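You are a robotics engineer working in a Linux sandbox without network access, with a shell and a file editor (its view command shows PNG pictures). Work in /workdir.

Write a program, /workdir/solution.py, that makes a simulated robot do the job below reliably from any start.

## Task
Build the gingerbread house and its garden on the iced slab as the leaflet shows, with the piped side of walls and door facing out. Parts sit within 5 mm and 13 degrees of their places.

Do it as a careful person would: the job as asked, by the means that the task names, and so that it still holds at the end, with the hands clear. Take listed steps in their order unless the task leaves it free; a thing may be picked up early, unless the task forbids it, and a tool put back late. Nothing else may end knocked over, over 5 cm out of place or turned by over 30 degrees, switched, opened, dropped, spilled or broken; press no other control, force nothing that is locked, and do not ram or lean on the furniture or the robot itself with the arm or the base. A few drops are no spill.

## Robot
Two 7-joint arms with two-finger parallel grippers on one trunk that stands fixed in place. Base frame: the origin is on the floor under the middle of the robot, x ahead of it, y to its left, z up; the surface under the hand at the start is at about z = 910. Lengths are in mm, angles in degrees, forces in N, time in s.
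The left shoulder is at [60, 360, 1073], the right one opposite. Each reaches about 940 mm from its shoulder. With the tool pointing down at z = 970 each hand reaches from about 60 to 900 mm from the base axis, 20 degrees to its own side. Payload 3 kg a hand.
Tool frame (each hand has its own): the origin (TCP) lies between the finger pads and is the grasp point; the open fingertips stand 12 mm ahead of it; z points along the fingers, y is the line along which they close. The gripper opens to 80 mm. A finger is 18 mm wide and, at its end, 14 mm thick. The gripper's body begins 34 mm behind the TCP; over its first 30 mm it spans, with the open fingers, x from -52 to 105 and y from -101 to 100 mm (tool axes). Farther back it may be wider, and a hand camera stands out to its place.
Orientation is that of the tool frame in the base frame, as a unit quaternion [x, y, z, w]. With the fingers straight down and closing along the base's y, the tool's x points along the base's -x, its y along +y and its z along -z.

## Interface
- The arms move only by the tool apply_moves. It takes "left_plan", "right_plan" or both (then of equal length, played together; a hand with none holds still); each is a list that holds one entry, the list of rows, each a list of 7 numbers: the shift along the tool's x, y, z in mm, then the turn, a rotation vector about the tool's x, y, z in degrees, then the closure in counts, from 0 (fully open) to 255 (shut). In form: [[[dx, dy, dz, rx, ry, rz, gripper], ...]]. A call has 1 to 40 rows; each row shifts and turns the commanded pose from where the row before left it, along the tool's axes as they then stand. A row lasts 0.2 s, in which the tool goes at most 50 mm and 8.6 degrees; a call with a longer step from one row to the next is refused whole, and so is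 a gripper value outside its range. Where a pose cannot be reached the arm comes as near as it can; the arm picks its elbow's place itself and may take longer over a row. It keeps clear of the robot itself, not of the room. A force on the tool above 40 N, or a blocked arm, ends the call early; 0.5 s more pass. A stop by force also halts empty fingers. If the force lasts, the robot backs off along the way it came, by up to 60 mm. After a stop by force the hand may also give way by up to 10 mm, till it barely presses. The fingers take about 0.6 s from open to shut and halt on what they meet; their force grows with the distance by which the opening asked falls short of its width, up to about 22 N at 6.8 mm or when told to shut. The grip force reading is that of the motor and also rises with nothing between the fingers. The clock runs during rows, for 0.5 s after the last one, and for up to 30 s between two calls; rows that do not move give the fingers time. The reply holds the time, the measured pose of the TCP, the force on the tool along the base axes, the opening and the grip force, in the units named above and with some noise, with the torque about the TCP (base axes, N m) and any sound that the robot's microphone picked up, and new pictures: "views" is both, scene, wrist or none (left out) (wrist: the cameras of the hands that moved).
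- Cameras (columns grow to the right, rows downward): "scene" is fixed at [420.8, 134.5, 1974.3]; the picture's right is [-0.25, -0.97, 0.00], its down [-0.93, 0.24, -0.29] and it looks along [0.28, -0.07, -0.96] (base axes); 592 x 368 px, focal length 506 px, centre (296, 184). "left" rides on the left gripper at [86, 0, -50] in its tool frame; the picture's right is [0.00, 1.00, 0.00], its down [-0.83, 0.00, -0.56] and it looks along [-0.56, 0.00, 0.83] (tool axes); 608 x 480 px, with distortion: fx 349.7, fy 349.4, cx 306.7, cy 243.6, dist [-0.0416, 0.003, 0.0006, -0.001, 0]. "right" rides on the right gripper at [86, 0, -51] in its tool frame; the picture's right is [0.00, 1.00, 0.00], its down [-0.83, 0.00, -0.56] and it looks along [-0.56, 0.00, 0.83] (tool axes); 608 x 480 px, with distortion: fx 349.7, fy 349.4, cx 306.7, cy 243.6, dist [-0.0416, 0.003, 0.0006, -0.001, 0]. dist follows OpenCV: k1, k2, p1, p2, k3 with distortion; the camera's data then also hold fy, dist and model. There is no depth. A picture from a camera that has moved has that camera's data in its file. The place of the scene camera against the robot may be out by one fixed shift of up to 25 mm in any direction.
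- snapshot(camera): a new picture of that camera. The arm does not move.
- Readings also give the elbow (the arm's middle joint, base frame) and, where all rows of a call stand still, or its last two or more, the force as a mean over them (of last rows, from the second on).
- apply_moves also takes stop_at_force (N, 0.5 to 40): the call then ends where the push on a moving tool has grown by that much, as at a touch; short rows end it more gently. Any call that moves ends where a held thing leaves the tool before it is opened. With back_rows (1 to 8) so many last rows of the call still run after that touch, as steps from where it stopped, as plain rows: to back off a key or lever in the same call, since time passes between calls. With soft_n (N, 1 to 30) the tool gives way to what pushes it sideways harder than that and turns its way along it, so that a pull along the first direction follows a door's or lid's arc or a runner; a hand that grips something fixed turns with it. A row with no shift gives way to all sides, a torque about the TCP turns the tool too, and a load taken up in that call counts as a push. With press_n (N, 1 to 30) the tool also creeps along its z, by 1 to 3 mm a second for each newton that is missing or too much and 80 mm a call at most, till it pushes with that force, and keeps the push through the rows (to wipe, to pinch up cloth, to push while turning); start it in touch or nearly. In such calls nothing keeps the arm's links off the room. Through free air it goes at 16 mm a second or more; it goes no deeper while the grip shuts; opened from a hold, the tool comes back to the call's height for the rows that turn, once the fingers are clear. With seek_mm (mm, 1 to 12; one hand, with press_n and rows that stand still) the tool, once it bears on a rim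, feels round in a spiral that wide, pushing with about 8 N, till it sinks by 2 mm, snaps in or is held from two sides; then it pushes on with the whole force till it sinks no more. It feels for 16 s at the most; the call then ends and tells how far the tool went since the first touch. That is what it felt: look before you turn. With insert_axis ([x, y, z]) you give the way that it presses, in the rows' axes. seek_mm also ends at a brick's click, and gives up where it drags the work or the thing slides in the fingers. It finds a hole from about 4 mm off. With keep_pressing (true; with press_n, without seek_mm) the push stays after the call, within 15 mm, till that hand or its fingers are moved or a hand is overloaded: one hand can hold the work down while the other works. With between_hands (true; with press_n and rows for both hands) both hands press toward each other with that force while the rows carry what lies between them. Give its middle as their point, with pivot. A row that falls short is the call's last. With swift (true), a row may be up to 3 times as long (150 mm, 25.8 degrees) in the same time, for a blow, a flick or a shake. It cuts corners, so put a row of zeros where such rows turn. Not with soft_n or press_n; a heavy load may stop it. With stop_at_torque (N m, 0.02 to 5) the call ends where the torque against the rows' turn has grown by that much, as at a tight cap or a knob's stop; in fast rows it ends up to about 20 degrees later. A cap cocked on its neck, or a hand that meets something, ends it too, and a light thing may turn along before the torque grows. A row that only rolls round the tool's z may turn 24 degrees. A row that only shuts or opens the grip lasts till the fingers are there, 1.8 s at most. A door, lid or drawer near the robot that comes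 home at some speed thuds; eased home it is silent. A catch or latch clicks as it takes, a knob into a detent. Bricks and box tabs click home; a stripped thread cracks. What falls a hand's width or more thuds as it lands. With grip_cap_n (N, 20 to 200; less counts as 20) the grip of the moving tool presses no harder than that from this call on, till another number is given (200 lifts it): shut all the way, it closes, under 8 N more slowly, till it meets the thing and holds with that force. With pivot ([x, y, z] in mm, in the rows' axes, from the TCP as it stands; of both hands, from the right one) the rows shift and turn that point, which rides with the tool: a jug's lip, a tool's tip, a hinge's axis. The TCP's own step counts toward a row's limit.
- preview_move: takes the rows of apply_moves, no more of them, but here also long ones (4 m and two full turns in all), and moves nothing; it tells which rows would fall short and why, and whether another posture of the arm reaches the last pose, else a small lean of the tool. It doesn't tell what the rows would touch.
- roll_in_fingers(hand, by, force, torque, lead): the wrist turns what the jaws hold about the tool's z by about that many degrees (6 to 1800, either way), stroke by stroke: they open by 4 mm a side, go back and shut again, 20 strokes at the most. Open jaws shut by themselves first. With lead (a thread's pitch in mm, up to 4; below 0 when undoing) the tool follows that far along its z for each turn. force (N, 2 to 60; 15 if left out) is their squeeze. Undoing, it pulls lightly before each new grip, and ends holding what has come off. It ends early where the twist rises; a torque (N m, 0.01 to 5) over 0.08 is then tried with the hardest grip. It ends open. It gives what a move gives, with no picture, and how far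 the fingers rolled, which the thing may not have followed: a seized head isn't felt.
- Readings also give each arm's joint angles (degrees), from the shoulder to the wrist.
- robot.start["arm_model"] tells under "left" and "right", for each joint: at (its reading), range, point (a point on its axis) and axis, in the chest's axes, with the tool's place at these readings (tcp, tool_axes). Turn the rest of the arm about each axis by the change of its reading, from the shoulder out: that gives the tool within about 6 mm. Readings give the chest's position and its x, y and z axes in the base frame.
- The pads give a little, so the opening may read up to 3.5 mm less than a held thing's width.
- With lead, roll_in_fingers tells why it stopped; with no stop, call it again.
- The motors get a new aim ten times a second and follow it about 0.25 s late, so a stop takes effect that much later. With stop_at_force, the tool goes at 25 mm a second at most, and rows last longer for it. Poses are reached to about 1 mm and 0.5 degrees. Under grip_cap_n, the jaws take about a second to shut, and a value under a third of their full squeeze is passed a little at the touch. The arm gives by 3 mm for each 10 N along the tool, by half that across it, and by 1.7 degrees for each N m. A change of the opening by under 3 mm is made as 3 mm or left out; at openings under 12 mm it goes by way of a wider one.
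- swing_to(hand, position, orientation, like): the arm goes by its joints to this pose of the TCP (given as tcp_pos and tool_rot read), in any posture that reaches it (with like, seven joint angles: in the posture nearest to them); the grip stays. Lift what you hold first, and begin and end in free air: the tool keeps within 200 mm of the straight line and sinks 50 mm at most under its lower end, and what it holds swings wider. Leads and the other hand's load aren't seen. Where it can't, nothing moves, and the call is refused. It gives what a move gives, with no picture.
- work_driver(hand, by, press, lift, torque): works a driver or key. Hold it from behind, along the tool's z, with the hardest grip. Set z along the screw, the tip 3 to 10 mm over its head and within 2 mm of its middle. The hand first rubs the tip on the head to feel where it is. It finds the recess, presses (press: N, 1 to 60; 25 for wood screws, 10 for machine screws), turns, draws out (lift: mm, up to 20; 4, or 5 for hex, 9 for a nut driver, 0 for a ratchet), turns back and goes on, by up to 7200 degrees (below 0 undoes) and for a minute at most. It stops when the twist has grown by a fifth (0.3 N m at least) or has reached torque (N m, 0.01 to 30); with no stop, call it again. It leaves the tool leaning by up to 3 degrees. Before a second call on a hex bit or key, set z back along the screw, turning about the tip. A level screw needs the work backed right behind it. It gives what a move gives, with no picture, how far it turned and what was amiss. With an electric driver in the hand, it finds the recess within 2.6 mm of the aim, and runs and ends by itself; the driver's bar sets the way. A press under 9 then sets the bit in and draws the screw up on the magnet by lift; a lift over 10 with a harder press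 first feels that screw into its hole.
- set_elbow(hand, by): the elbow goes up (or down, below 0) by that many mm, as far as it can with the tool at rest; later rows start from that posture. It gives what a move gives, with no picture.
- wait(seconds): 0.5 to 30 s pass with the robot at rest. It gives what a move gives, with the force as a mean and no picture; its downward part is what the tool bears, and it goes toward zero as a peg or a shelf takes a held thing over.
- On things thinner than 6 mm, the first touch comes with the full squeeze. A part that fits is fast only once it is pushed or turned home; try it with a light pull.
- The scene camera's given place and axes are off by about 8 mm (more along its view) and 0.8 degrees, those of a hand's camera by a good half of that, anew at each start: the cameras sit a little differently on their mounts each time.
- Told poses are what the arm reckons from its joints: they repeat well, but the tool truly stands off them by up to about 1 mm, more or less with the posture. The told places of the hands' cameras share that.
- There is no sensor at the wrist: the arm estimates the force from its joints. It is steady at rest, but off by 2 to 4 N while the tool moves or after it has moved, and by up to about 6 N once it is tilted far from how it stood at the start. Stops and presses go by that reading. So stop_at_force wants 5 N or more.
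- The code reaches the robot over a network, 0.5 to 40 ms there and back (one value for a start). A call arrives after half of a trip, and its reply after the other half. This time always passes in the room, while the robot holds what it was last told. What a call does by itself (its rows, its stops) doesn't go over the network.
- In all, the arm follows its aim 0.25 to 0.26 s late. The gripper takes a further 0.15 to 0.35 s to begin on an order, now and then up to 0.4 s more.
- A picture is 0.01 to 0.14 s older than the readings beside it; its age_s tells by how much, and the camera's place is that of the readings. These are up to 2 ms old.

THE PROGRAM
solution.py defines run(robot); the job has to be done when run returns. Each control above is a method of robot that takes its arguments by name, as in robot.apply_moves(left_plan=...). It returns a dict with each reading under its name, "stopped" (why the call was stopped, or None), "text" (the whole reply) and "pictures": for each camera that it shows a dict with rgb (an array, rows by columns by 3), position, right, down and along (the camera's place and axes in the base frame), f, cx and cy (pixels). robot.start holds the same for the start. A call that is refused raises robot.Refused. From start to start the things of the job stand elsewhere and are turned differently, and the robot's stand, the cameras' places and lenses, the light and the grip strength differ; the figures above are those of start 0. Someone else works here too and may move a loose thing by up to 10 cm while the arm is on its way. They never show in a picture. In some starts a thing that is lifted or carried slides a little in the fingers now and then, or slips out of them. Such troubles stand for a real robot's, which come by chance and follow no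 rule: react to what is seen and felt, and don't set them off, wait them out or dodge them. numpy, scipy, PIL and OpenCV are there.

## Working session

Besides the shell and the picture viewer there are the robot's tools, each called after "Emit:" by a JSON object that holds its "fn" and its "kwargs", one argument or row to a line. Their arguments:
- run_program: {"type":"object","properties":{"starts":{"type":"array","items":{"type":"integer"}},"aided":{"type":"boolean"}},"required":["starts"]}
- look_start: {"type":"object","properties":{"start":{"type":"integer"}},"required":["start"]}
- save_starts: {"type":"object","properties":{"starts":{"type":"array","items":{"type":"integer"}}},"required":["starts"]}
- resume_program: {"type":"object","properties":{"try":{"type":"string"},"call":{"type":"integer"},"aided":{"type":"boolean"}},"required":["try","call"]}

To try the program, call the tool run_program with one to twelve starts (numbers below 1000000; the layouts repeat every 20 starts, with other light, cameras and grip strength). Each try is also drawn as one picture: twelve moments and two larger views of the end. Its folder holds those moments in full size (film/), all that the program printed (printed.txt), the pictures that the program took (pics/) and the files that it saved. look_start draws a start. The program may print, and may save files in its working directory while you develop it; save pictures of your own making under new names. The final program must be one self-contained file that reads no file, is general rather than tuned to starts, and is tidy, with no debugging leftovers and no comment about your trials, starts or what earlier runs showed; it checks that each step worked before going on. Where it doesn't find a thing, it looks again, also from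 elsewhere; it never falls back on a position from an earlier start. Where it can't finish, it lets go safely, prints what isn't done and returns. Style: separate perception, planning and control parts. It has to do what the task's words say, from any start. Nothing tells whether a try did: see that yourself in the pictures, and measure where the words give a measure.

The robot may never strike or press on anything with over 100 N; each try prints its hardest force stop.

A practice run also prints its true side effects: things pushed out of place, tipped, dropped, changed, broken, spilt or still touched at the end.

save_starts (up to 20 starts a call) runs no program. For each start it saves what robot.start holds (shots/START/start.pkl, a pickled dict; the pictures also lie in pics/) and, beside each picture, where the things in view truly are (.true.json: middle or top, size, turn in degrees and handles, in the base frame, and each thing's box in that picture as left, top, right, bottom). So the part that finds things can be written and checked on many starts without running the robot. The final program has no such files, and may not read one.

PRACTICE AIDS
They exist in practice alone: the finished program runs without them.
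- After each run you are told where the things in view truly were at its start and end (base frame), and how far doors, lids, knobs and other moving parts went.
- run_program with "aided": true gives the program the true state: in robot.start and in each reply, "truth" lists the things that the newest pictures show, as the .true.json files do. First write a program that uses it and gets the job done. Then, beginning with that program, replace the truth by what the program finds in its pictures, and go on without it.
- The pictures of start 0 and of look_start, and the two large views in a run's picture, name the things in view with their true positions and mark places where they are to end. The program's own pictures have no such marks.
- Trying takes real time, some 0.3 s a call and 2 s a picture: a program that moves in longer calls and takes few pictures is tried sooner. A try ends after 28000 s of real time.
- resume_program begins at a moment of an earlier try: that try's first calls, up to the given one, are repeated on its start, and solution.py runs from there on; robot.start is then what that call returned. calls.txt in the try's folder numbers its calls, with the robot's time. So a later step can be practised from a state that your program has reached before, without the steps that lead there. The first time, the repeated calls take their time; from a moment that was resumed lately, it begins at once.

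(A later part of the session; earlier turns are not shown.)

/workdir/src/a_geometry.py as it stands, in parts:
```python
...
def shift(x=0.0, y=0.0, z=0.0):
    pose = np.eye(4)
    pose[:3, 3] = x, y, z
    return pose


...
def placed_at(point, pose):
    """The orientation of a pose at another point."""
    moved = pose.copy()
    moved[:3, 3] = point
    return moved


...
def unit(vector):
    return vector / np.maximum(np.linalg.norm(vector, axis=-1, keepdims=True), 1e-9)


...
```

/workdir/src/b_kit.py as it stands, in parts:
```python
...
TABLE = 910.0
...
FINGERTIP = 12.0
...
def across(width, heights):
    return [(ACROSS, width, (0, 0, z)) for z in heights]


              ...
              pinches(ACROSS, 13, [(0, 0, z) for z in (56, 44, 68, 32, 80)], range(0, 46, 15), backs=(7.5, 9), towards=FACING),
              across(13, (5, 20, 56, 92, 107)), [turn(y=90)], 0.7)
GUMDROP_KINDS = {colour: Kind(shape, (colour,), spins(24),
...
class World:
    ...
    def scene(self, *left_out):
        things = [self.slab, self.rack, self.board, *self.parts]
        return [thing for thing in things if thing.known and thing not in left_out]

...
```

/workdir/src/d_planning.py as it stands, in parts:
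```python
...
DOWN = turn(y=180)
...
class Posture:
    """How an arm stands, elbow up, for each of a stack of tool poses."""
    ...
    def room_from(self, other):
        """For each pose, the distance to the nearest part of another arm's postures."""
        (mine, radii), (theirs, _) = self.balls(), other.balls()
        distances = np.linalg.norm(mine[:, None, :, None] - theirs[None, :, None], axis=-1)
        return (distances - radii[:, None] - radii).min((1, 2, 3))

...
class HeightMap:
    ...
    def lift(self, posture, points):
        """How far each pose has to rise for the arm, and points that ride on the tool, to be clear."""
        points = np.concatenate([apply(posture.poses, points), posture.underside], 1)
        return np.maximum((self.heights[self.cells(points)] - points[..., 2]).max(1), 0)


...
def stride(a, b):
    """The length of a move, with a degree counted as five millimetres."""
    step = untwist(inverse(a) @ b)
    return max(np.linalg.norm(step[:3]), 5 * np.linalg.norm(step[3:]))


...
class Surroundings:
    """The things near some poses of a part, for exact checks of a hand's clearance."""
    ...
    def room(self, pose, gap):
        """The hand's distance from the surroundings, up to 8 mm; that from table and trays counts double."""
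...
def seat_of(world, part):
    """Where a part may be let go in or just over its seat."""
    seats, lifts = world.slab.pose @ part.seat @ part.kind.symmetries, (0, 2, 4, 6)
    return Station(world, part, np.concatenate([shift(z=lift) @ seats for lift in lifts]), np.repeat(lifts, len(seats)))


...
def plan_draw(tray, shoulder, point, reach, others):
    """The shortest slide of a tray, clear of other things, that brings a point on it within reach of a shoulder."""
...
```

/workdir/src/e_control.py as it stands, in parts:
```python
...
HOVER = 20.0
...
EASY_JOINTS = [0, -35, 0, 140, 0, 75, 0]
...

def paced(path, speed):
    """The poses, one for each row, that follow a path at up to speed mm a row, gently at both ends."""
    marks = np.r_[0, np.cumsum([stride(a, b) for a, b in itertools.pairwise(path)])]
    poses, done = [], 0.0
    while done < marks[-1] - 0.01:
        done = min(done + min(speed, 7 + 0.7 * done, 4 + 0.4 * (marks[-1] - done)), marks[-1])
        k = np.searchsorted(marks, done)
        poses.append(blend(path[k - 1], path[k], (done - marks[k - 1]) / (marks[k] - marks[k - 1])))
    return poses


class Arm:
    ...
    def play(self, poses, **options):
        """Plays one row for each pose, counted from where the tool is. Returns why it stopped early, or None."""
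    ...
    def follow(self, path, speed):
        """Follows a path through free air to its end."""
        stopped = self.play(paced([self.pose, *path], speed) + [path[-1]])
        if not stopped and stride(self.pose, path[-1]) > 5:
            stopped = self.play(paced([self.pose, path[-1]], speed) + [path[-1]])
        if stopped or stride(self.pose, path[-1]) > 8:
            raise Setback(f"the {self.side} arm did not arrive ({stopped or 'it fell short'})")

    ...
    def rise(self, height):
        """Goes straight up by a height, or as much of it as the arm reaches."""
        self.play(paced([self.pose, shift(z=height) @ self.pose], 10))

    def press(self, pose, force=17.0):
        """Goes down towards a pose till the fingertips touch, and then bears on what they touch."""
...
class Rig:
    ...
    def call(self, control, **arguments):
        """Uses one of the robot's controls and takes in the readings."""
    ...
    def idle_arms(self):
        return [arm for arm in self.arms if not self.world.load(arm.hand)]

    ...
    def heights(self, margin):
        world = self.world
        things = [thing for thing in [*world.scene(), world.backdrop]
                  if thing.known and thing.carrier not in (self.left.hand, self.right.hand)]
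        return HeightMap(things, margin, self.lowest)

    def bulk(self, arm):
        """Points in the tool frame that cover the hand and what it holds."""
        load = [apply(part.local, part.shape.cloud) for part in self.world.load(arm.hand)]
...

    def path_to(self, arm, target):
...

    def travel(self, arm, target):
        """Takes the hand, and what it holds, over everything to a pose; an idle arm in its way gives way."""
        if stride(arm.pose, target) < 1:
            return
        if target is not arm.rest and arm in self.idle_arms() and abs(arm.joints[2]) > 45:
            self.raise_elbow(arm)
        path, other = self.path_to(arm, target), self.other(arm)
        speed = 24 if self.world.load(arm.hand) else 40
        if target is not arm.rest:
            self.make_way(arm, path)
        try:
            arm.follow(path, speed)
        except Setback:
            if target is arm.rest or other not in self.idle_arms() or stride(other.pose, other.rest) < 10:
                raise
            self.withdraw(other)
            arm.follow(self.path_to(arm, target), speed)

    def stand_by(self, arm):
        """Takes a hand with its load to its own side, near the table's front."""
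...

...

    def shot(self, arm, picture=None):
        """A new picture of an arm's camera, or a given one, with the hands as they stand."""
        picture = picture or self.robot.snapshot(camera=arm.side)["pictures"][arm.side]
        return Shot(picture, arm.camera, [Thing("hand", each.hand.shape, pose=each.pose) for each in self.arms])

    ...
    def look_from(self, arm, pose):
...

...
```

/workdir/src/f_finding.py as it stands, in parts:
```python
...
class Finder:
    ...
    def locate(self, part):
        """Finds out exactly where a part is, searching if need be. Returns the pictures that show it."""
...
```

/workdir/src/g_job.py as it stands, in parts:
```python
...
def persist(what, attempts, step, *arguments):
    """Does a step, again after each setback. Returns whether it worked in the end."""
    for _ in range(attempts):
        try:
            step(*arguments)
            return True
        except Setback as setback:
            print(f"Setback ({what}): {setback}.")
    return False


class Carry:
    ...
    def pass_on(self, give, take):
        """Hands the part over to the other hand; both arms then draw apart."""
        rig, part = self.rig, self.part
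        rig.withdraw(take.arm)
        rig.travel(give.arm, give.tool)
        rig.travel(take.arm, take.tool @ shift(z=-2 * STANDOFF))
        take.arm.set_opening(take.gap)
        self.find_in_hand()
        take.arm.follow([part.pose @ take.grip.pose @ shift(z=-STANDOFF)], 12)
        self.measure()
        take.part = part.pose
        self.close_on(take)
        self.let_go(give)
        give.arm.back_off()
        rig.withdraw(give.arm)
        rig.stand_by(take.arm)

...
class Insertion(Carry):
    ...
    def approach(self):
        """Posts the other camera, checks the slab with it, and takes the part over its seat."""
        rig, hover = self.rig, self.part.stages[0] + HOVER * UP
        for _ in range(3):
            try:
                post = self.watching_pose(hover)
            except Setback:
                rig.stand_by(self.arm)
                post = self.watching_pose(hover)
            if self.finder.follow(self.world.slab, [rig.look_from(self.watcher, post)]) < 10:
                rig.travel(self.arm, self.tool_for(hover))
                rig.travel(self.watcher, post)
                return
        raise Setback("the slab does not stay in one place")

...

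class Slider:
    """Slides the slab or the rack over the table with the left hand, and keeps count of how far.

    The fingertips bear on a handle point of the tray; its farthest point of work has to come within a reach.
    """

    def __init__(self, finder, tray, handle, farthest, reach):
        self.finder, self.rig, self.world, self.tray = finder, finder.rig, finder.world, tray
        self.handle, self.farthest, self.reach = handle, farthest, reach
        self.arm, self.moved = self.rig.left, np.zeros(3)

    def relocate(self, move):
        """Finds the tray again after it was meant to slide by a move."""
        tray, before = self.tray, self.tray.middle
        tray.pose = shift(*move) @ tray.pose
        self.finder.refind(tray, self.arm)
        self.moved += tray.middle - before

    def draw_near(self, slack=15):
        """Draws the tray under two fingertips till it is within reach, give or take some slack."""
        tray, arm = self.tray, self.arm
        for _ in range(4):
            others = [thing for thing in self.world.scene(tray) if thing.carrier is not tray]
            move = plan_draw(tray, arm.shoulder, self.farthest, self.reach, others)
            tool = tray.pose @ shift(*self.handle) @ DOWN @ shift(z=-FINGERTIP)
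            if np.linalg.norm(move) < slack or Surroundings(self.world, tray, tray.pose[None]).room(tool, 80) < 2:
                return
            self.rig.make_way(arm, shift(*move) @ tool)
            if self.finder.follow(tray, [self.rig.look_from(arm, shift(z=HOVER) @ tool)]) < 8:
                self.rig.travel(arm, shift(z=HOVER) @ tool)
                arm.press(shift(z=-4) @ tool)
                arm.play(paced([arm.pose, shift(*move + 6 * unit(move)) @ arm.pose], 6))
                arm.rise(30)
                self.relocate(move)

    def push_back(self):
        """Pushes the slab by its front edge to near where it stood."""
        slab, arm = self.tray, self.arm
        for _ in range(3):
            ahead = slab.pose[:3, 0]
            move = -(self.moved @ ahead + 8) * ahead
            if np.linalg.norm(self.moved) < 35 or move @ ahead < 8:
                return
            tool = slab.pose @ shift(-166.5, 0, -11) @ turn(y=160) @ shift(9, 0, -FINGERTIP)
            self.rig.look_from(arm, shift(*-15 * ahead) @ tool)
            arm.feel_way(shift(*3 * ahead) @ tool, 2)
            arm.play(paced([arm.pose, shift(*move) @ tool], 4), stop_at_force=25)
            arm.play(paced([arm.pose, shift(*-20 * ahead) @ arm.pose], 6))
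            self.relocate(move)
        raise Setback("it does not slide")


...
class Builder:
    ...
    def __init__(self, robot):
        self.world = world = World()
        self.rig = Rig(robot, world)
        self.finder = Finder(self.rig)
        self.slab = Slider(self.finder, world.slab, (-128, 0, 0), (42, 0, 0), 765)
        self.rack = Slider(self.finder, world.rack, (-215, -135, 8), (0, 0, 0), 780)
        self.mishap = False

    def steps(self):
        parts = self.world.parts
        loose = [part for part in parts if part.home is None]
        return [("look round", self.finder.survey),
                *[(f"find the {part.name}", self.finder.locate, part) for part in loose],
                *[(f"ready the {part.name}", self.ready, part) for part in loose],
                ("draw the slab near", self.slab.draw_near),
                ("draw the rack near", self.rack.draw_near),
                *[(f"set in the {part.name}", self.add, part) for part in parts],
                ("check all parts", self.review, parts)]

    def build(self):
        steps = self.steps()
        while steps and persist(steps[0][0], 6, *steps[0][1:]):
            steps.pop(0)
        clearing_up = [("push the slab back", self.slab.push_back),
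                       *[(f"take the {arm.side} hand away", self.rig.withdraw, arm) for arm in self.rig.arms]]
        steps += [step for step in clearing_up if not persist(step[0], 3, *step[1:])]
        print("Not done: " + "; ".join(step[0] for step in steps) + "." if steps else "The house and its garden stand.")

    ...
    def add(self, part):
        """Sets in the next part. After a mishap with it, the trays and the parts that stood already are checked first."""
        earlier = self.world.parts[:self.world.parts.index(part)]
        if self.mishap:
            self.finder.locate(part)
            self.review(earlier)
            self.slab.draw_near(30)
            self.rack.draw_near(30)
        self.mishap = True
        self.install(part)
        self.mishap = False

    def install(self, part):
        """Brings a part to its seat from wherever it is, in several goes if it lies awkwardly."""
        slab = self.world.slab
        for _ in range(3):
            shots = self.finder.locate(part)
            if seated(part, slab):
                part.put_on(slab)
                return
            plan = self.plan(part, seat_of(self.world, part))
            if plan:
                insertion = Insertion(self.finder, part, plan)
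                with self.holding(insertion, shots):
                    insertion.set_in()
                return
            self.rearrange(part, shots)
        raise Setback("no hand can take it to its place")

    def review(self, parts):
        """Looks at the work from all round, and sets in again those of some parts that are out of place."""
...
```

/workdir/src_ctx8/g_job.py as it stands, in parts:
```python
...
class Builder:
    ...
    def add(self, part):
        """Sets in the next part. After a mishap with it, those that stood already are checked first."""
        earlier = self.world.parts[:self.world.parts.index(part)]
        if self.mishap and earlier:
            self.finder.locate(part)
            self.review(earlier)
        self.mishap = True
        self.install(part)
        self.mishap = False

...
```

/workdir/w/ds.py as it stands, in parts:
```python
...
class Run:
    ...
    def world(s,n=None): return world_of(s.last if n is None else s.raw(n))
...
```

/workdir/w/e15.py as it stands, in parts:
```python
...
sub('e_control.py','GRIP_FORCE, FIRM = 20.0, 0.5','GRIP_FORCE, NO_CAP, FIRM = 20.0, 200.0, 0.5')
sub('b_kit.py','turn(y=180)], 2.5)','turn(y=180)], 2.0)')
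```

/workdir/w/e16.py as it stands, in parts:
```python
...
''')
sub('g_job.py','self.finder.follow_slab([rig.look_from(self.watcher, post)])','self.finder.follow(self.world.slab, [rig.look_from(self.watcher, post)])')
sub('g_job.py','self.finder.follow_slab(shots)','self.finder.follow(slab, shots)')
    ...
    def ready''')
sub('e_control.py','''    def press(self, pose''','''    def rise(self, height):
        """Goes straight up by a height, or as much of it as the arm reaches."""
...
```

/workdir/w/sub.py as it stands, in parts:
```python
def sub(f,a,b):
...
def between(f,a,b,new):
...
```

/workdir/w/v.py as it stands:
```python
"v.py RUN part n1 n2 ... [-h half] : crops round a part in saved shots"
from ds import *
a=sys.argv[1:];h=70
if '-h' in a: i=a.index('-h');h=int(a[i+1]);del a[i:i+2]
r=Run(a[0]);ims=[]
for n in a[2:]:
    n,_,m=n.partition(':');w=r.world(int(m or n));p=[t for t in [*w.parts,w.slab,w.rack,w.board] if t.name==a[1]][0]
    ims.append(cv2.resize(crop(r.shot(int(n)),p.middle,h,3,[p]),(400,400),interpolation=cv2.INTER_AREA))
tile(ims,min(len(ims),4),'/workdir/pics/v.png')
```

```bash
cd /workdir; cat > w/e17.py <<'E'
from sub import *
sub('b_kit.py','across(13, (5, 20, 56, 92, 107))','across(13, (32, 44, 56, 68, 80))')
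sub('e_control.py','''def paced(path''','''class Slip(Setback):
    """The robot has felt a held thing leave the fingers."""


def paced(path''')
sub('e_control.py','''        if stopped or stride(self.pose, path[-1]) > 8:
''','''        if stopped and "left the tool" in stopped:
            raise Slip(f"the {self.side} hand has lost its hold")
        if stopped or stride(self.pose, path[-1]) > 8:
''')
between('e_control.py','    def travel(self','    def shot(self','''    def room_on_way(self, arm, poses):
        """How near an arm comes to the other one, as that stands, at some poses."""
        return Posture(arm.shoulder, poses).room_from(self.other(arm).posture).min()

    def go(self, arm, target):
        """Takes the hand, and what it holds, over everything on the table to a pose."""
        if stride(arm.pose, target) >= 1:
            arm.follow(self.path_to(arm, target), 40 if arm in self.idle_arms() else 24)

    def travel(self, arm, target):
        """Goes to a pose; an idle arm in the way gives way."""
        if stride(arm.pose, target) < 1:
            return
        other = self.other(arm)
        if arm in self.idle_arms() and abs(arm.joints[2]) > 45:
            self.raise_elbow(arm)
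        self.make_way(arm, self.path_to(arm, target))
        try:
            self.go(arm, target)
        except Setback as setback:
            if isinstance(setback, Slip) or other not in self.idle_arms() or stride(other.pose, other.rest) < 10:
                raise
            self.withdraw(other)
            self.go(arm, target)

    def retreat(self, arm):
        """Where a hand is out of the other's way: at rest, or with a load on its own side near the table's front."""
        if arm in self.idle_arms():
            return arm.rest
        pose = placed_at((450, np.sign(arm.shoulder[1]) * 200, TABLE + 100), DOWN)
        return shift(z=self.heights(14).lift(Posture(arm.shoulder, pose), self.bulk(arm))[0]) @ pose

    def withdraw(self, arm):
        """Takes a hand out of the other's way. If the other arm bars the way back, that one goes first."""
        other = self.other(arm)
        mine, theirs = (self.room_on_way(each, self.path_to(each, self.retreat(each))) for each in (arm, other))
        if mine < min(25, theirs - 15):
            self.go(other, self.retreat(other))
        try:
            self.go(arm, self.retreat(arm))
        except Slip:
            raise
        except Setback:
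            self.go(other, self.retreat(other))
            self.go(arm, self.retreat(arm))

    def make_way(self, arm, poses):
        if self.other(arm) in self.idle_arms() and self.room_on_way(arm, poses) < 25:
            self.withdraw(self.other(arm))

    def raise_elbow(self, arm):
        """Brings an arm whose elbow has wandered to the side back to its usual posture, at its place of rest."""
        with contextlib.suppress(Setback):
            self.withdraw(arm)
        self.call("swing_to", hand=arm.side, position=arm.rest[:3, 3].tolist(), like=EASY_JOINTS,
                  orientation=Rotation.from_matrix(arm.rest[:3, :3]).as_quat().tolist())

''')
sub('e_control.py','''        except Setback as setback:
            if isinstance(setback, Slip) or other not in''','''        except Slip:
            raise
        except Setback:
            if other not in''')
sub('g_job.py','rig.stand_by(take.arm)','rig.withdraw(take.arm)')
sub('g_job.py','rig.stand_by(self.arm)','rig.withdraw(self.arm)')
between('g_job.py','class Slider:','    def relocate(','''class Slider:
    """Slides the slab or the rack over the table with the left hand, and keeps count of how far.

    The fingertips bear on a handle point of the tray. Work on it has to be within a reach of the shoulder.
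    """

    def __init__(self, finder, tray, handle, reach):
        self.finder, self.rig, self.world, self.tray = finder, finder.rig, finder.world, tray
        self.handle, self.reach = handle, reach
        self.arm, self.moved = self.rig.left, np.zeros(3)

''')
between('g_job.py','    def draw_near(self','    def push_back','''    def draw_near(self, pose):
        """Draws the tray till work at a pose on it is near enough. Returns whether that was needed."""
        tray, arm = self.tray, self.arm
        for attempt in range(4):
            others = [thing for thing in self.world.scene(tray) if thing.carrier is not tray]
            move = plan_draw(tray, arm.shoulder, (pose[0, 3], 0, 0), self.reach, others)
            tool = tray.pose @ shift(*self.handle) @ DOWN @ shift(z=-FINGERTIP)
            if np.linalg.norm(move) < 15 or Surroundings(self.world, tray, tray.pose[None]).room(tool, 80) < 2:
                return attempt > 0
            self.rig.make_way(arm, shift(*move) @ tool)
            if self.finder.follow(tray, [self.rig.look_from(arm, shift(z=HOVER) @ tool)]) < 8:
                self.rig.travel(arm, shift(z=HOVER) @ tool)
                arm.press(shift(z=-4) @ tool)
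                arm.play(paced([arm.pose, shift(*move + 6 * unit(move)) @ arm.pose], 6))
                arm.rise(30)
                self.relocate(move)
        return True

''')
sub('g_job.py','shift(-166.5, 0, -11)','shift(-166.5, 0, -7)')
sub('g_job.py','''(-128, 0, 0), (42, 0, 0), 765)''','''(-128, 0, 0), 765)''')
sub('g_job.py','''(-215, -135, 8), (0, 0, 0), 780)''','''(-215, -135, 8), 780)''')
between('g_job.py','    def steps(self):','    def build(self)','''    def steps(self):
        """The slab goes back to its place before the fences and sticks are set, as these tip easily."""
        parts = self.world.parts
        loose = [part for part in parts if part.home is None]
        settings = [(f"set in the {part.name}", self.add, part) for part in parts]
        return [("look round", self.finder.survey),
                *[(f"find the {part.name}", self.finder.locate, part) for part in loose],
                *[(f"ready the {part.name}", self.ready, part) for part in loose],
                *settings[:-4], ("push the slab back", self.slab.push_back), *settings[-4:],
                ("check all parts", self.review, parts)]

''')
sub('g_job.py','''        """Sets in the next part. After a mishap with it, the trays and the parts that stood already are checked first."""
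        earlier = self.world.parts[:self.world.parts.index(part)]
        if self.mishap:
            self.finder.locate(part)
            self.review(earlier)
            self.slab.draw_near(30)
            self.rack.draw_near(30)
''','''        """Sets in the next part. After a mishap with it, those that stood already are checked first."""
        earlier = self.world.parts[:self.world.parts.index(part)]
        if self.mishap and earlier:
            self.finder.locate(part)
            self.review(earlier)
''')
sub('g_job.py','''                return
            plan = self.plan(part, seat_of(self.world, part))
''','''                return
            drawn = [self.slab.draw_near(part.seat), part.carrier is self.world.rack and self.rack.draw_near(part.local)]
            if any(drawn):
                shots = self.finder.locate(part)
            plan = self.plan(part, seat_of(self.world, part))
''')
E
cd w && python e17.py; cd ..; w/build.sh; cd w; time python t14.py 3 13 9 14 19 16
```

```text
2274 solution.py
3 [-56.   8.] r18 [0. 0.] r18 l1.8 l0.1 l0.0 l0.6 r0.0 l4.3 r1.7 r3.6 r12.4 l0.0 l1.2 r5.6 r4.5 r2.6 l0.9 l1.0 r0.5 r0.0 11s
13 [-48.   8.] r11 [0. 0.] r12 l1.5 l0.0 l0.0 l0.0 r0.4 l4.4 r2.8 l7.5 r10.4 l0.5 l1.2 r6.2 r4.7 r2.6 l0.2 l1.0 r1.5 r0.8 11s
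9 [-24.   8.] r26 [0. 0.] r41 l0.9 l0.0 l0.0 l0.1 r0.0 l4.4 r1.6 r5.4 r8.8 l0.0 l1.2 r5.6 r4.4 r2.6 l0.5 l1.0 r0.9 r0.2 9s
14 [-56.  16.] r21 [0. 0.] r33 l1.1 l0.0 l0.0 l0.1 r0.0 l4.4 r1.7 r5.6 r8.7 l0.0 l1.2 r5.6 r4.4 r2.6 l0.4 l1.0 r1.0 r0.3 9s
19 [-48.   8.] r16 [0. 0.] r17 l2.3 l0.5 l0.1 l1.0 r0.0 l4.7 r1.7 r1.6 r7.5 l1.2 l1.2 r5.6 r4.5 r2.6 l1.5 l1.0 r0.2 r0.0 9s
16 [-96.   8.] r22 [-24.   0.] r22 l2.3 l0.0 l0.0 l0.0 r0.2 l4.3 r2.0 l7.8 r10.2 l1.2 l1.2 r5.9 r4.4 r2.6 l0.2 l1.0 r1.3 r0.6 13s
real	1m3.014s
user	1m18.484s
sys	0m0.208s
```

```bash
cd /workdir; grep -E "recognise.*chimney" runs/027_start123/log.txt | sed 's/ size.*//; s/  */ /g' | cut -c1-260 | sed -n 2,6p; python w/v.py 027_start123 chimney 160:135 161:135 162:135 163:135 164:135 165:135 166:135 167:135 -h 110
```

```text
[585 154s] recognise [173, 174] chimney 0.27 73/266 82/314 [705.38 -87.39 978.28] x [ 0.99 0.1 -0.02] z [ 0.02 -0.04 1. ] belief-truth [ 0.38 -10.39 2.28]
[587 158s] recognise [173, 174, 175] chimney 0.54 88/316 49/259 39/405 49/406 162/325 48/512 53/402 160/298 52/395 165/346 [708.11 -74.87 968.99] x [ 1. 0.04 -0.04] z [0.04 0.09 1. ] belief-truth [ 3.11 2.13 -7.01]
[593 159s] recognise [177, 178] chimney 0.26 71/277 82/325 [705.24 -87.66 978.75] x [ 0.99 0.1 -0.02] z [ 0.02 -0.04 1. ] belief-truth [ 0.24 -10.66 2.75]
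[595 163s] recognise [177, 178, 179] chimney 0.50 83/321 48/262 42/396 50/443 48/575 46/460 53/386 161/324 109/261 184/395 [705.2 -72.01 976.09] x [ 1. 0.03 -0.01] z [0.01 0.11 0.99] belief-truth [0.2 4.99 0.09]
[613 175s] recognise [186, 187, 188] chimney 0.25 83/717 89/660 100/842 53/394 131/880 70/356 80/572 79/553 68/583 53/238 55/217 29/173 [1015.78 -91.59 928.23] x [-0.27 0.01 -0.96] z [ 0.89 0.37 -0.25] belief-truth [310.78 -14.59 -47.77]
```

View /workdir/pics/v.png

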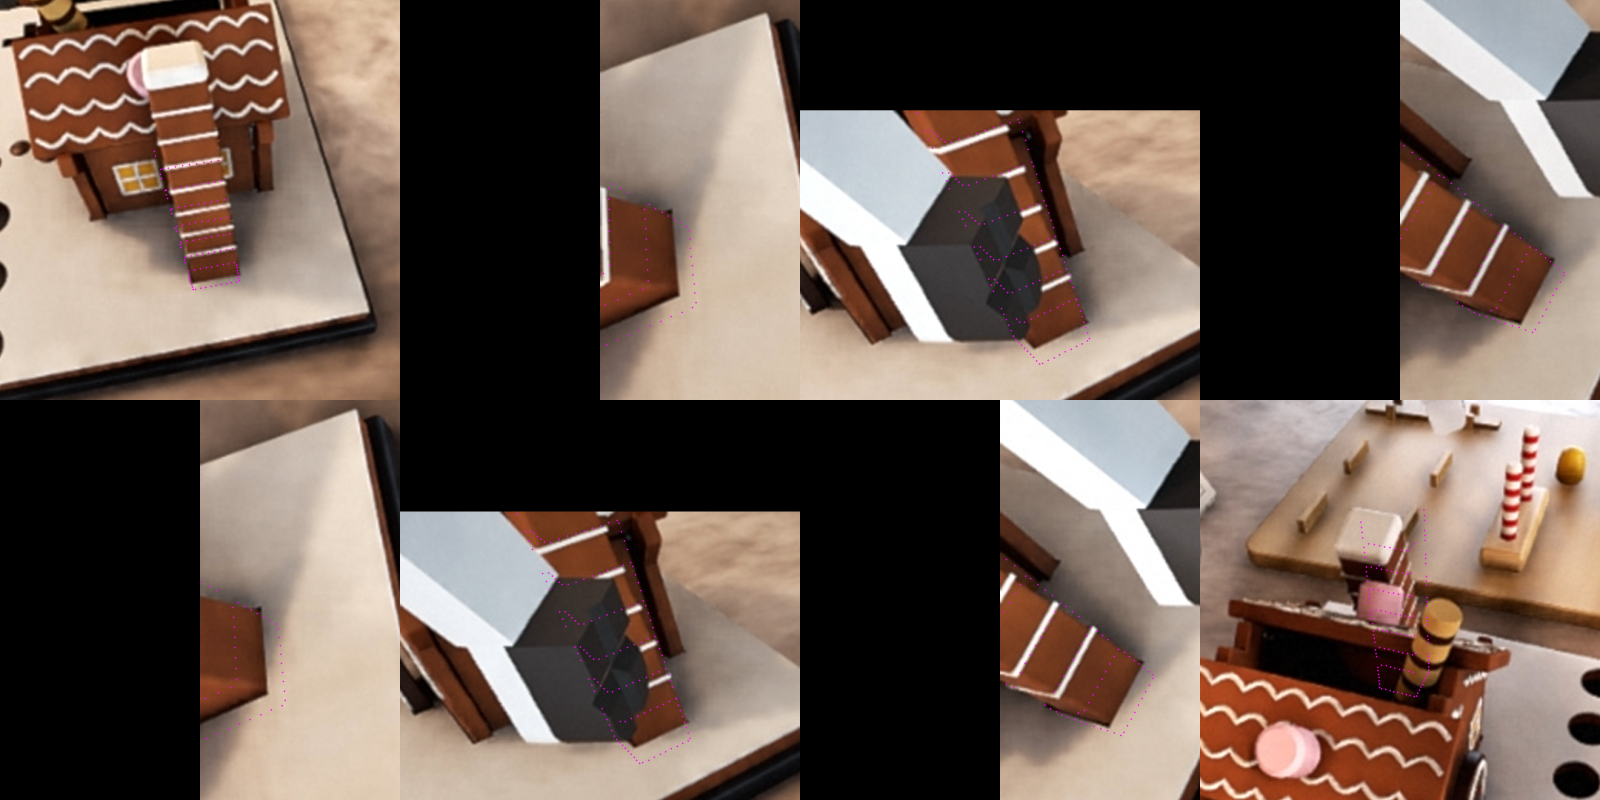

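```bash
cd /workdir && wc -l src/*.py && cat src/f_finding.py
```

```text
   222 src/a_geometry.py
   270 src/b_kit.py
   349 src/c_vision.py
   481 src/d_planning.py
   261 src/e_control.py
   306 src/f_finding.py
   385 src/g_job.py
  2274 total
# --------------------------------------------------------------------------------------------
# Perception with the arms: finding things and measuring where they are
# --------------------------------------------------------------------------------------------

LIKELY, SURE = 0.6, 0.75


def yaws(limit, step, around=0.0):
    return [turn(z=around + angle) for angle in np.arange(-limit, limit + 0.1, step)]


def resting_height(shape, orientation):
    """How high the middle of a shape lies above the surface that it rests on."""
    return -apply(orientation, shape.corners - shape.middle)[:, 2].min()


def different_looking(turns, kind, tolerance):
    """Those of the orientations in which a sort of part does not look as in an earlier one."""
    kept = np.zeros((0, 4, 4))
    for orientation in turns:
        if (np.abs(orientation @ kind.symmetries - kept[:, None])[..., :3].max((2, 3)) > tolerance).all():
            kept = np.concatenate([kept, [orientation]])
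    return kept


@functools.cache
def lying_turns(kind):
    """For each way that a part can lie, its orientations at all headings."""
    step = 7.5 if kind.shape.radius > 50 else 15 if kind.shape.radius > 20 else 30
    return [(rest, different_looking(spins(round(360 / step)) @ rest, kind, 0.05)) for rest in kind.rests]


def confusions(kind):
    """The moves after which a sort of part looks much the same: turned over, or one band farther along."""
    if kind in (STICKS, WAFERS):
        return [shift(z=-11), shift(z=11)]
    flips = different_looking([turn(), turn(x=180), turn(y=180), turn(z=180)], kind, 0.05)[1:]
    return [about(kind.shape.middle, flip) for flip in flips]


@functools.cache
def pinched(kind, grip):
    """The shape of a sort of part in a grip, which presses it together by about three per cent."""
    line, middle = grip.pose[:3, 1], grip.pose[:3, 3]
    return Shape([(colour, corners - 0.028 * np.outer((corners - middle) @ line, line))
                  for colour, corners in kind.shape.pieces], kind.shape.bevel)


def distinct(candidates):
    """Of scored poses, best first, those that do not lie where a better one does."""
    kept = []
    for score, pose in candidates:
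        if all(np.linalg.norm((pose - other)[:2, 3]) > 70 for _, other in kept):
            kept.append((score, pose))
    return kept


def misfit(part, pose):
    """How far a part is from a pose, in mm and degrees, allowing for its symmetries."""
    errors = inverse(pose) @ part.pose @ part.kind.symmetries
    angles = np.degrees(Rotation.from_matrix(errors[:, :3, :3]).magnitude())
    error, middle = errors[angles.argmin()], part.shape.middle
    angle = angle_between(error[:3, 2], UP) if part.kind.round else angles.min()
    return np.linalg.norm(apply(error, middle) - middle), angle


def seated(part, slab):
    distance, angle = misfit(part, slab.pose @ part.seat)
    return distance < 3.5 and angle < 9


class Finder:
    """Keeps the world's poses up to date from the hand cameras."""

    TILES = box((480, 700, 920), range(-550, 551, 220), (0,))

    def __init__(self, rig):
        self.rig, self.world = rig, rig.world

    def survey(self):
        """Calibrates both cameras on the slab and finds the trays and all loose parts."""
        rig, world = self.rig, self.world
        first = [rig.shot(arm, rig.robot.start["pictures"][arm.side]) for arm in rig.arms]
        self.find_slab(first)
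        world.backdrop.pose = world.slab.pose
        shots = self.calibrate(rig.left, first[0]) + self.calibrate(rig.right, first[1])
        fit([Unknown(world.slab, [3, 3, 0, 0, 0, 1], world.slab.pose)], shots, [world.slab], (2.5, 2), calibrate=True)
        rack_shots = self.find_tray(world.rack, rig.left, apply(world.slab.pose, (-60, 330, 0)))
        self.tell_gables_apart(rack_shots)
        shots += first + rack_shots + self.find_tray(world.board, rig.right, apply(world.slab.pose, (-60, -300, 0)))
        for part in world.parts:
            found = [] if part.known else self.candidates(part, shots, self.TILES, 115)
            if found and found[0][0] > 0.7:
                part.pose = found[0][1]
        rig.lowest = TABLE + 50

    def find_slab(self, shots):
        """Finds the slab's pattern of slots in the given pictures, or else in new ones."""
        slab, height = self.world.slab, TABLE + SLAB_HEIGHT / 2
        guess = slab.middle if slab.known else np.array([700.0, 0.0, height])
        others = [thing for thing in self.world.scene(slab) if thing.carrier is not slab]
        lookouts = itertools.product(((0, 0, 0), (0, 200, 0), (0, -200, 0), (-150, 0, 0)), self.rig.idle_arms())
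        for step, arm in [(None, None), *lookouts]:
            if arm:
                shots = [self.rig.look_at(arm, guess + step, 380, 0, 65)]
            centre = np.r_[guess[:2], height]
            slab.pose = sweep(SLAB, "dark", Clues(shots, others), centre, yaws(40, 2), 240, cell=2.5)[0][1]
            if fit([Unknown(slab, [20, 20, 0, 0, 0, 5], slab.pose)], shots, self.world.scene(), (10, 6, 4, 3)) > 0.4:
                return
        raise Setback("the slab is not to be seen")

    def follow(self, tray, shots):
        """Updates a tray's pose from pictures that should show it, or else finds it anew. Returns how far it has moved."""
        before = tray.pose
        if fit([Unknown(tray, [3, 3, 0, 0, 0, 1.5], before)], shots, self.world.scene(), (6, 3, 2)) < 0.6:
            tray.pose = before
            if tray is self.world.slab:
                self.find_slab(shots)
            else:
                self.refind(tray, self.rig.nearer_arm(tray.middle))
        return stride(before, tray.pose)

    def calibrate(self, arm, first):
        """Learns how a camera sits on its hand from views all round the slab, and its white from the icing."""
        slab = self.world.slab
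        for _ in range(3):
            middle = apply(slab.pose, (-42, 0, 0))
            shots = [self.rig.look_at(arm, middle, 290, *side) for side in ((-90, 62), (0, 38), (0, 80), (90, 62))]
            unknown = Unknown(slab, [10, 10, 0, 0, 0, 3], slab.pose)
            fit([unknown], [first, *shots], [slab], (12, 8, 4, 2.5, 2), calibrate=True)
            if all(match.matched >= 0.6 * match.expected for match in unknown.matches):
                break
            first, arm.camera.mount.value = shots[-1], np.zeros(6)
            self.find_slab([first])
        else:
            raise Setback(f"the {arm.side} camera's pictures of the slab do not agree")
        icing = apply(slab.pose, box(range(-160, 80, 10), range(-125, 130, 10), (0,)))
        white = np.median(np.vstack([sample(shot.rgb, pixels[None, shot.shows(pixels)])[0]
                                     for shot in shots for pixels in [shot.project(icing)]]), 0)
        arm.camera.gains = np.float32(white.mean() / white)
        return shots

    def find_tray(self, tray, arm, guess):
        """Finds the rack or the board with the parts that it holds. Returns the pictures."""
        world = self.world
        parts = world.load(tray) if tray.known else [p for p in world.parts if p.tray is tray and p.home is not None]
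        places = [part.local if tray.known else part.home for part in parts]
        pieces = [(colour, apply(place, corners)) for part, place in zip(parts, places) for colour, corners in part.shape.pieces]
        laden = Thing(tray.name, Shape(tray.shape.pieces + pieces), ("wood", "brown", "green"))
        others = [thing for thing in world.scene(tray) if thing.carrier is not tray]
        centre, shots = np.r_[guess[:2], TABLE + resting_height(tray.shape, turn())], []
        for azimuth in (0, -50, 50, 0):
            shots.append(self.rig.look_at(arm, centre, 330, azimuth, 70))
            laden.pose = sweep(tray.shape, "wood", Clues(shots[-1:], others), centre, yaws(36, 3), 180, cell=3, rim=15)[0][1]
            centre = apply(laden.pose, tray.shape.middle)
            shots.append(self.rig.look_at(arm, centre, 300, azimuth + 40 * np.sign(arm.shoulder[1]), 55))
            if fit([Unknown(laden, [10, 10, 0, 0, 0, 4])], shots[-2:], others, (14, 8, 4, 3)) > 0.4:
                tray.pose = laden.pose
                for part, place in zip(parts, places):
                    part.carrier, part.local = tray, place
                return shots
        raise Setback(f"the {tray.name} is not to be seen")

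    def refind(self, tray, arm):
        """Updates the pose of the slab, the rack or the board."""
        if tray is self.world.slab:
            self.follow(tray, [self.rig.look_at(arm, tray.middle, 300, 0, 65)])
        else:
            self.find_tray(tray, arm, tray.middle)

    def tell_gables_apart(self, shots):
        plain, starred = self.world.parts[:2]
        piping = [np.mean([sample(shot.cue("piping"), shot.project(apply(gable.pose, STAR))[None]) for shot in shots[-2:]])
                  for gable in (plain, starred)]
        if piping[0] > piping[1] + 0.15:
            plain.local, starred.local = starred.local, plain.local

    def candidates(self, part, shots, centres, radius):
        """Scored poses of a part, lying in any way near the centres, best first."""
        clues, found = Clues(shots, self.world.scene(part)), []
        for centre, (rest, turns) in itertools.product(centres, lying_turns(part.kind)):
            middle = np.r_[centre[:2], TABLE + resting_height(part.shape, rest) + 10]
            found += sweep(part.shape, part.colours[0], clues, middle, turns, radius, (-10, -4, 2, 8))[:3]
        return sorted(found, key=lambda result: -result[0])

    def tumbled(self, part, shots, centre):
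        """The likeliest poses of a part near a centre, where it may lean on something in any way."""
        clues, colour, found = Clues(shots, self.world.scene(part)), part.colours[0], []
        turns = different_looking(ANY_TURNS, part.kind, 0.15)
        for _, pose in sweep(part.shape, colour, clues, centre, turns, 45, range(-20, 41, 10), cell=2.5)[:15]:
            nearby = [turn(*step) @ pose for step in box(*[(-8, 0, 8)] * 3)]
            found.append(sweep(part.shape, colour, clues, apply(pose, part.shape.middle), nearby, 9, range(-8, 9, 4))[0])
        return [pose for _, pose in sorted(found, key=lambda result: -result[0])[:8]]

    def tried(self, part, shots, guess):
        part.pose = guess
        unknown = Unknown(part, [6, 6, 4, 4, 4, 8])
        fit([unknown], shots, self.world.scene(), (10, 6, 3, 2))
        return unknown

    def recognise(self, part, shots, guesses):
        """Fits guessed poses, and those that look much like the best. Returns the support of the one it takes."""
        best = max((self.tried(part, shots, guess) for guess in guesses), key=lambda unknown: unknown.merit)
        for _ in range(3):
            rival = max((self.tried(part, shots, best.pose @ move) for move in confusions(part.kind)),
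                        key=lambda unknown: unknown.merit)
            if rival.merit < best.merit + 5:
                break
            best = rival
        part.pose = best.pose
        return best.support

    def inspect(self, part):
        """Looks closely at the place where a part is thought to be. Returns the pictures, if it is there."""
        thought, point, arm = part.pose, part.middle, self.rig.nearer_arm(part.middle)
        shots = [self.rig.look_at(arm, point, 190, *side) for side in ((-40, 55), (40, 55))]
        support = self.recognise(part, shots, [thought]) if part.carrier else 0
        if support > SURE or (support > LIKELY and stride(thought, part.pose) < 12):
            return shots
        shots.append(self.rig.look_at(arm, point, 190, 0, 85))
        lying = self.candidates(part, shots, [point], 50)
        guesses = [thought @ turn(y=lean) for lean in (0, -11, 11)] + [pose for _, pose in lying[:7]]
        support = self.recognise(part, shots, guesses)
        if support <= SURE and lying[0][0] > 0.5:
            guesses = self.tumbled(part, shots, apply(lying[0][1], part.shape.middle))
            support = self.recognise(part, shots, [part.pose, *guesses])
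        if support > LIKELY:
            if np.linalg.norm(part.middle - point) > 15:
                part.put_on(None)
            return shots
        part.pose = thought
        return None

    def locate(self, part):
        """Finds out exactly where a part is, searching if need be. Returns the pictures that show it."""
        carrier = part.carrier
        shots = part.known and self.inspect(part)
        if not shots and carrier:
            self.refind(carrier, self.rig.nearer_arm(carrier.middle))
            shots = self.inspect(part)
        return shots or self.search(part)

    def search(self, part):
        """Looks over the table for a part, beginning where it was last."""
        start = (part if part.known else part.tray).middle
        spots = [np.r_[start[:2], TABLE + 15], *sorted(box((560, 800), (-420, -140, 140, 420), (TABLE + 15,)),
                                                     key=lambda spot: np.linalg.norm(spot - start))]
        for spot in spots:
            part.forget()
            arm = self.rig.nearer_arm(spot)
            shots = [self.rig.look_at(arm, spot, 320, *side) for side in ((-45, 60), (0, 80), (45, 60))]
            for score, pose in distinct(self.candidates(part, shots, spot + box((-90, 90), (-90, 90), (0,)), 95))[:2]:
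                part.pose = pose
                found = score > 0.5 and self.inspect(part)
                if found:
                    return found
        part.forget()
        raise Setback("it is nowhere to be seen")

    def confirm(self, part, shots, shot):
        """Refines a part's pose with one more picture, which must still show it there."""
        unknown = Unknown(part, [3, 3, 3, 3, 3, 5])
        fit([unknown], [*shots, shot], self.world.scene(), (5, 3, 2))
        latest = [match for match in unknown.matches if match.shot is shot]
        if sum(match.matched for match in latest) < 0.4 * sum(match.expected for match in latest):
            raise Setback("it is no longer where it was")

    def measure(self, part, grip, holder, watcher, doubt):
        """Measures a held part against the slab, with the holder's camera and the other one.

        The pads leave it free only to slide and turn between them, by about doubt mm and degrees;
        a larger slide is believed only if it explains much more. Returns whether the part was seen.
        """
        shots, slab, scene = [self.rig.shot(watcher), self.rig.shot(holder)], self.world.slab, self.world.scene()
        before = twist(untwist(part.local @ grip.pose) * [1, 0, 1, 0, 1, 0]) @ inverse(grip.pose)
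        slides = [twist([x, 0, z, 0, angle, 0]) @ before for x, z, angle in box((0, -8, 8), (0, 8), (0, -15, 15))]
        slab_before, part.shape, best = slab.pose, pinched(part.kind, grip), None
        for guess in [before, *slides, inverse(grip.pose)]:
            part.local, slab.pose = guess, slab_before
            if best:
                doubt = 3.0
                fit([Unknown(part, [8, 0, 8, 0, 15, 0], holder.pose)], shots[:1], scene, (12, 8, 4))
            held = Unknown(part, [doubt, 0.5, doubt, 0.6, 1.5 * doubt, 0.6], holder.pose)
            ground = Unknown(slab, [1, 1, 0, 0, 0, 0.3], slab.pose)
            support = fit([held, ground], shots, scene, (8, 4, 2.5, 2))
            possible = apply(inverse(slab.pose) @ part.pose, part.shape.corners)[:, 2].min() > -SLOT_DEPTH - 3
            if not best or (possible and support > LIKELY and held.matched > 1.15 * best[0].matched + 8):
                best = held, ground
            if best[0].support > SURE or best[0].expected - best[0].matched < 15:
                break
        (held, ground), part.shape = best, part.kind.shape
        part.local, slab.pose = before, slab_before
        if ground.refuted:
            raise Setback("the slab is no longer where it was")
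        if not held.refuted:
            part.pose, slab.pose = held.pose, ground.pose
        return not held.refuted

    def in_place(self, part, shots):
        """Whether pictures agree with a part sitting in its place on the slab."""
        slab = self.world.slab
        unknown = Unknown(part, [2, 2, 2, 4, 4, 4])
        part.put_on(None)
        fit([unknown, Unknown(slab, [1, 1, 0, 0, 0, 0.3], slab.pose)], shots, self.world.scene(), (6, 4, 2.5, 2))
        part.put_on(slab)
        return not unknown.refuted and seated(part, slab)
```

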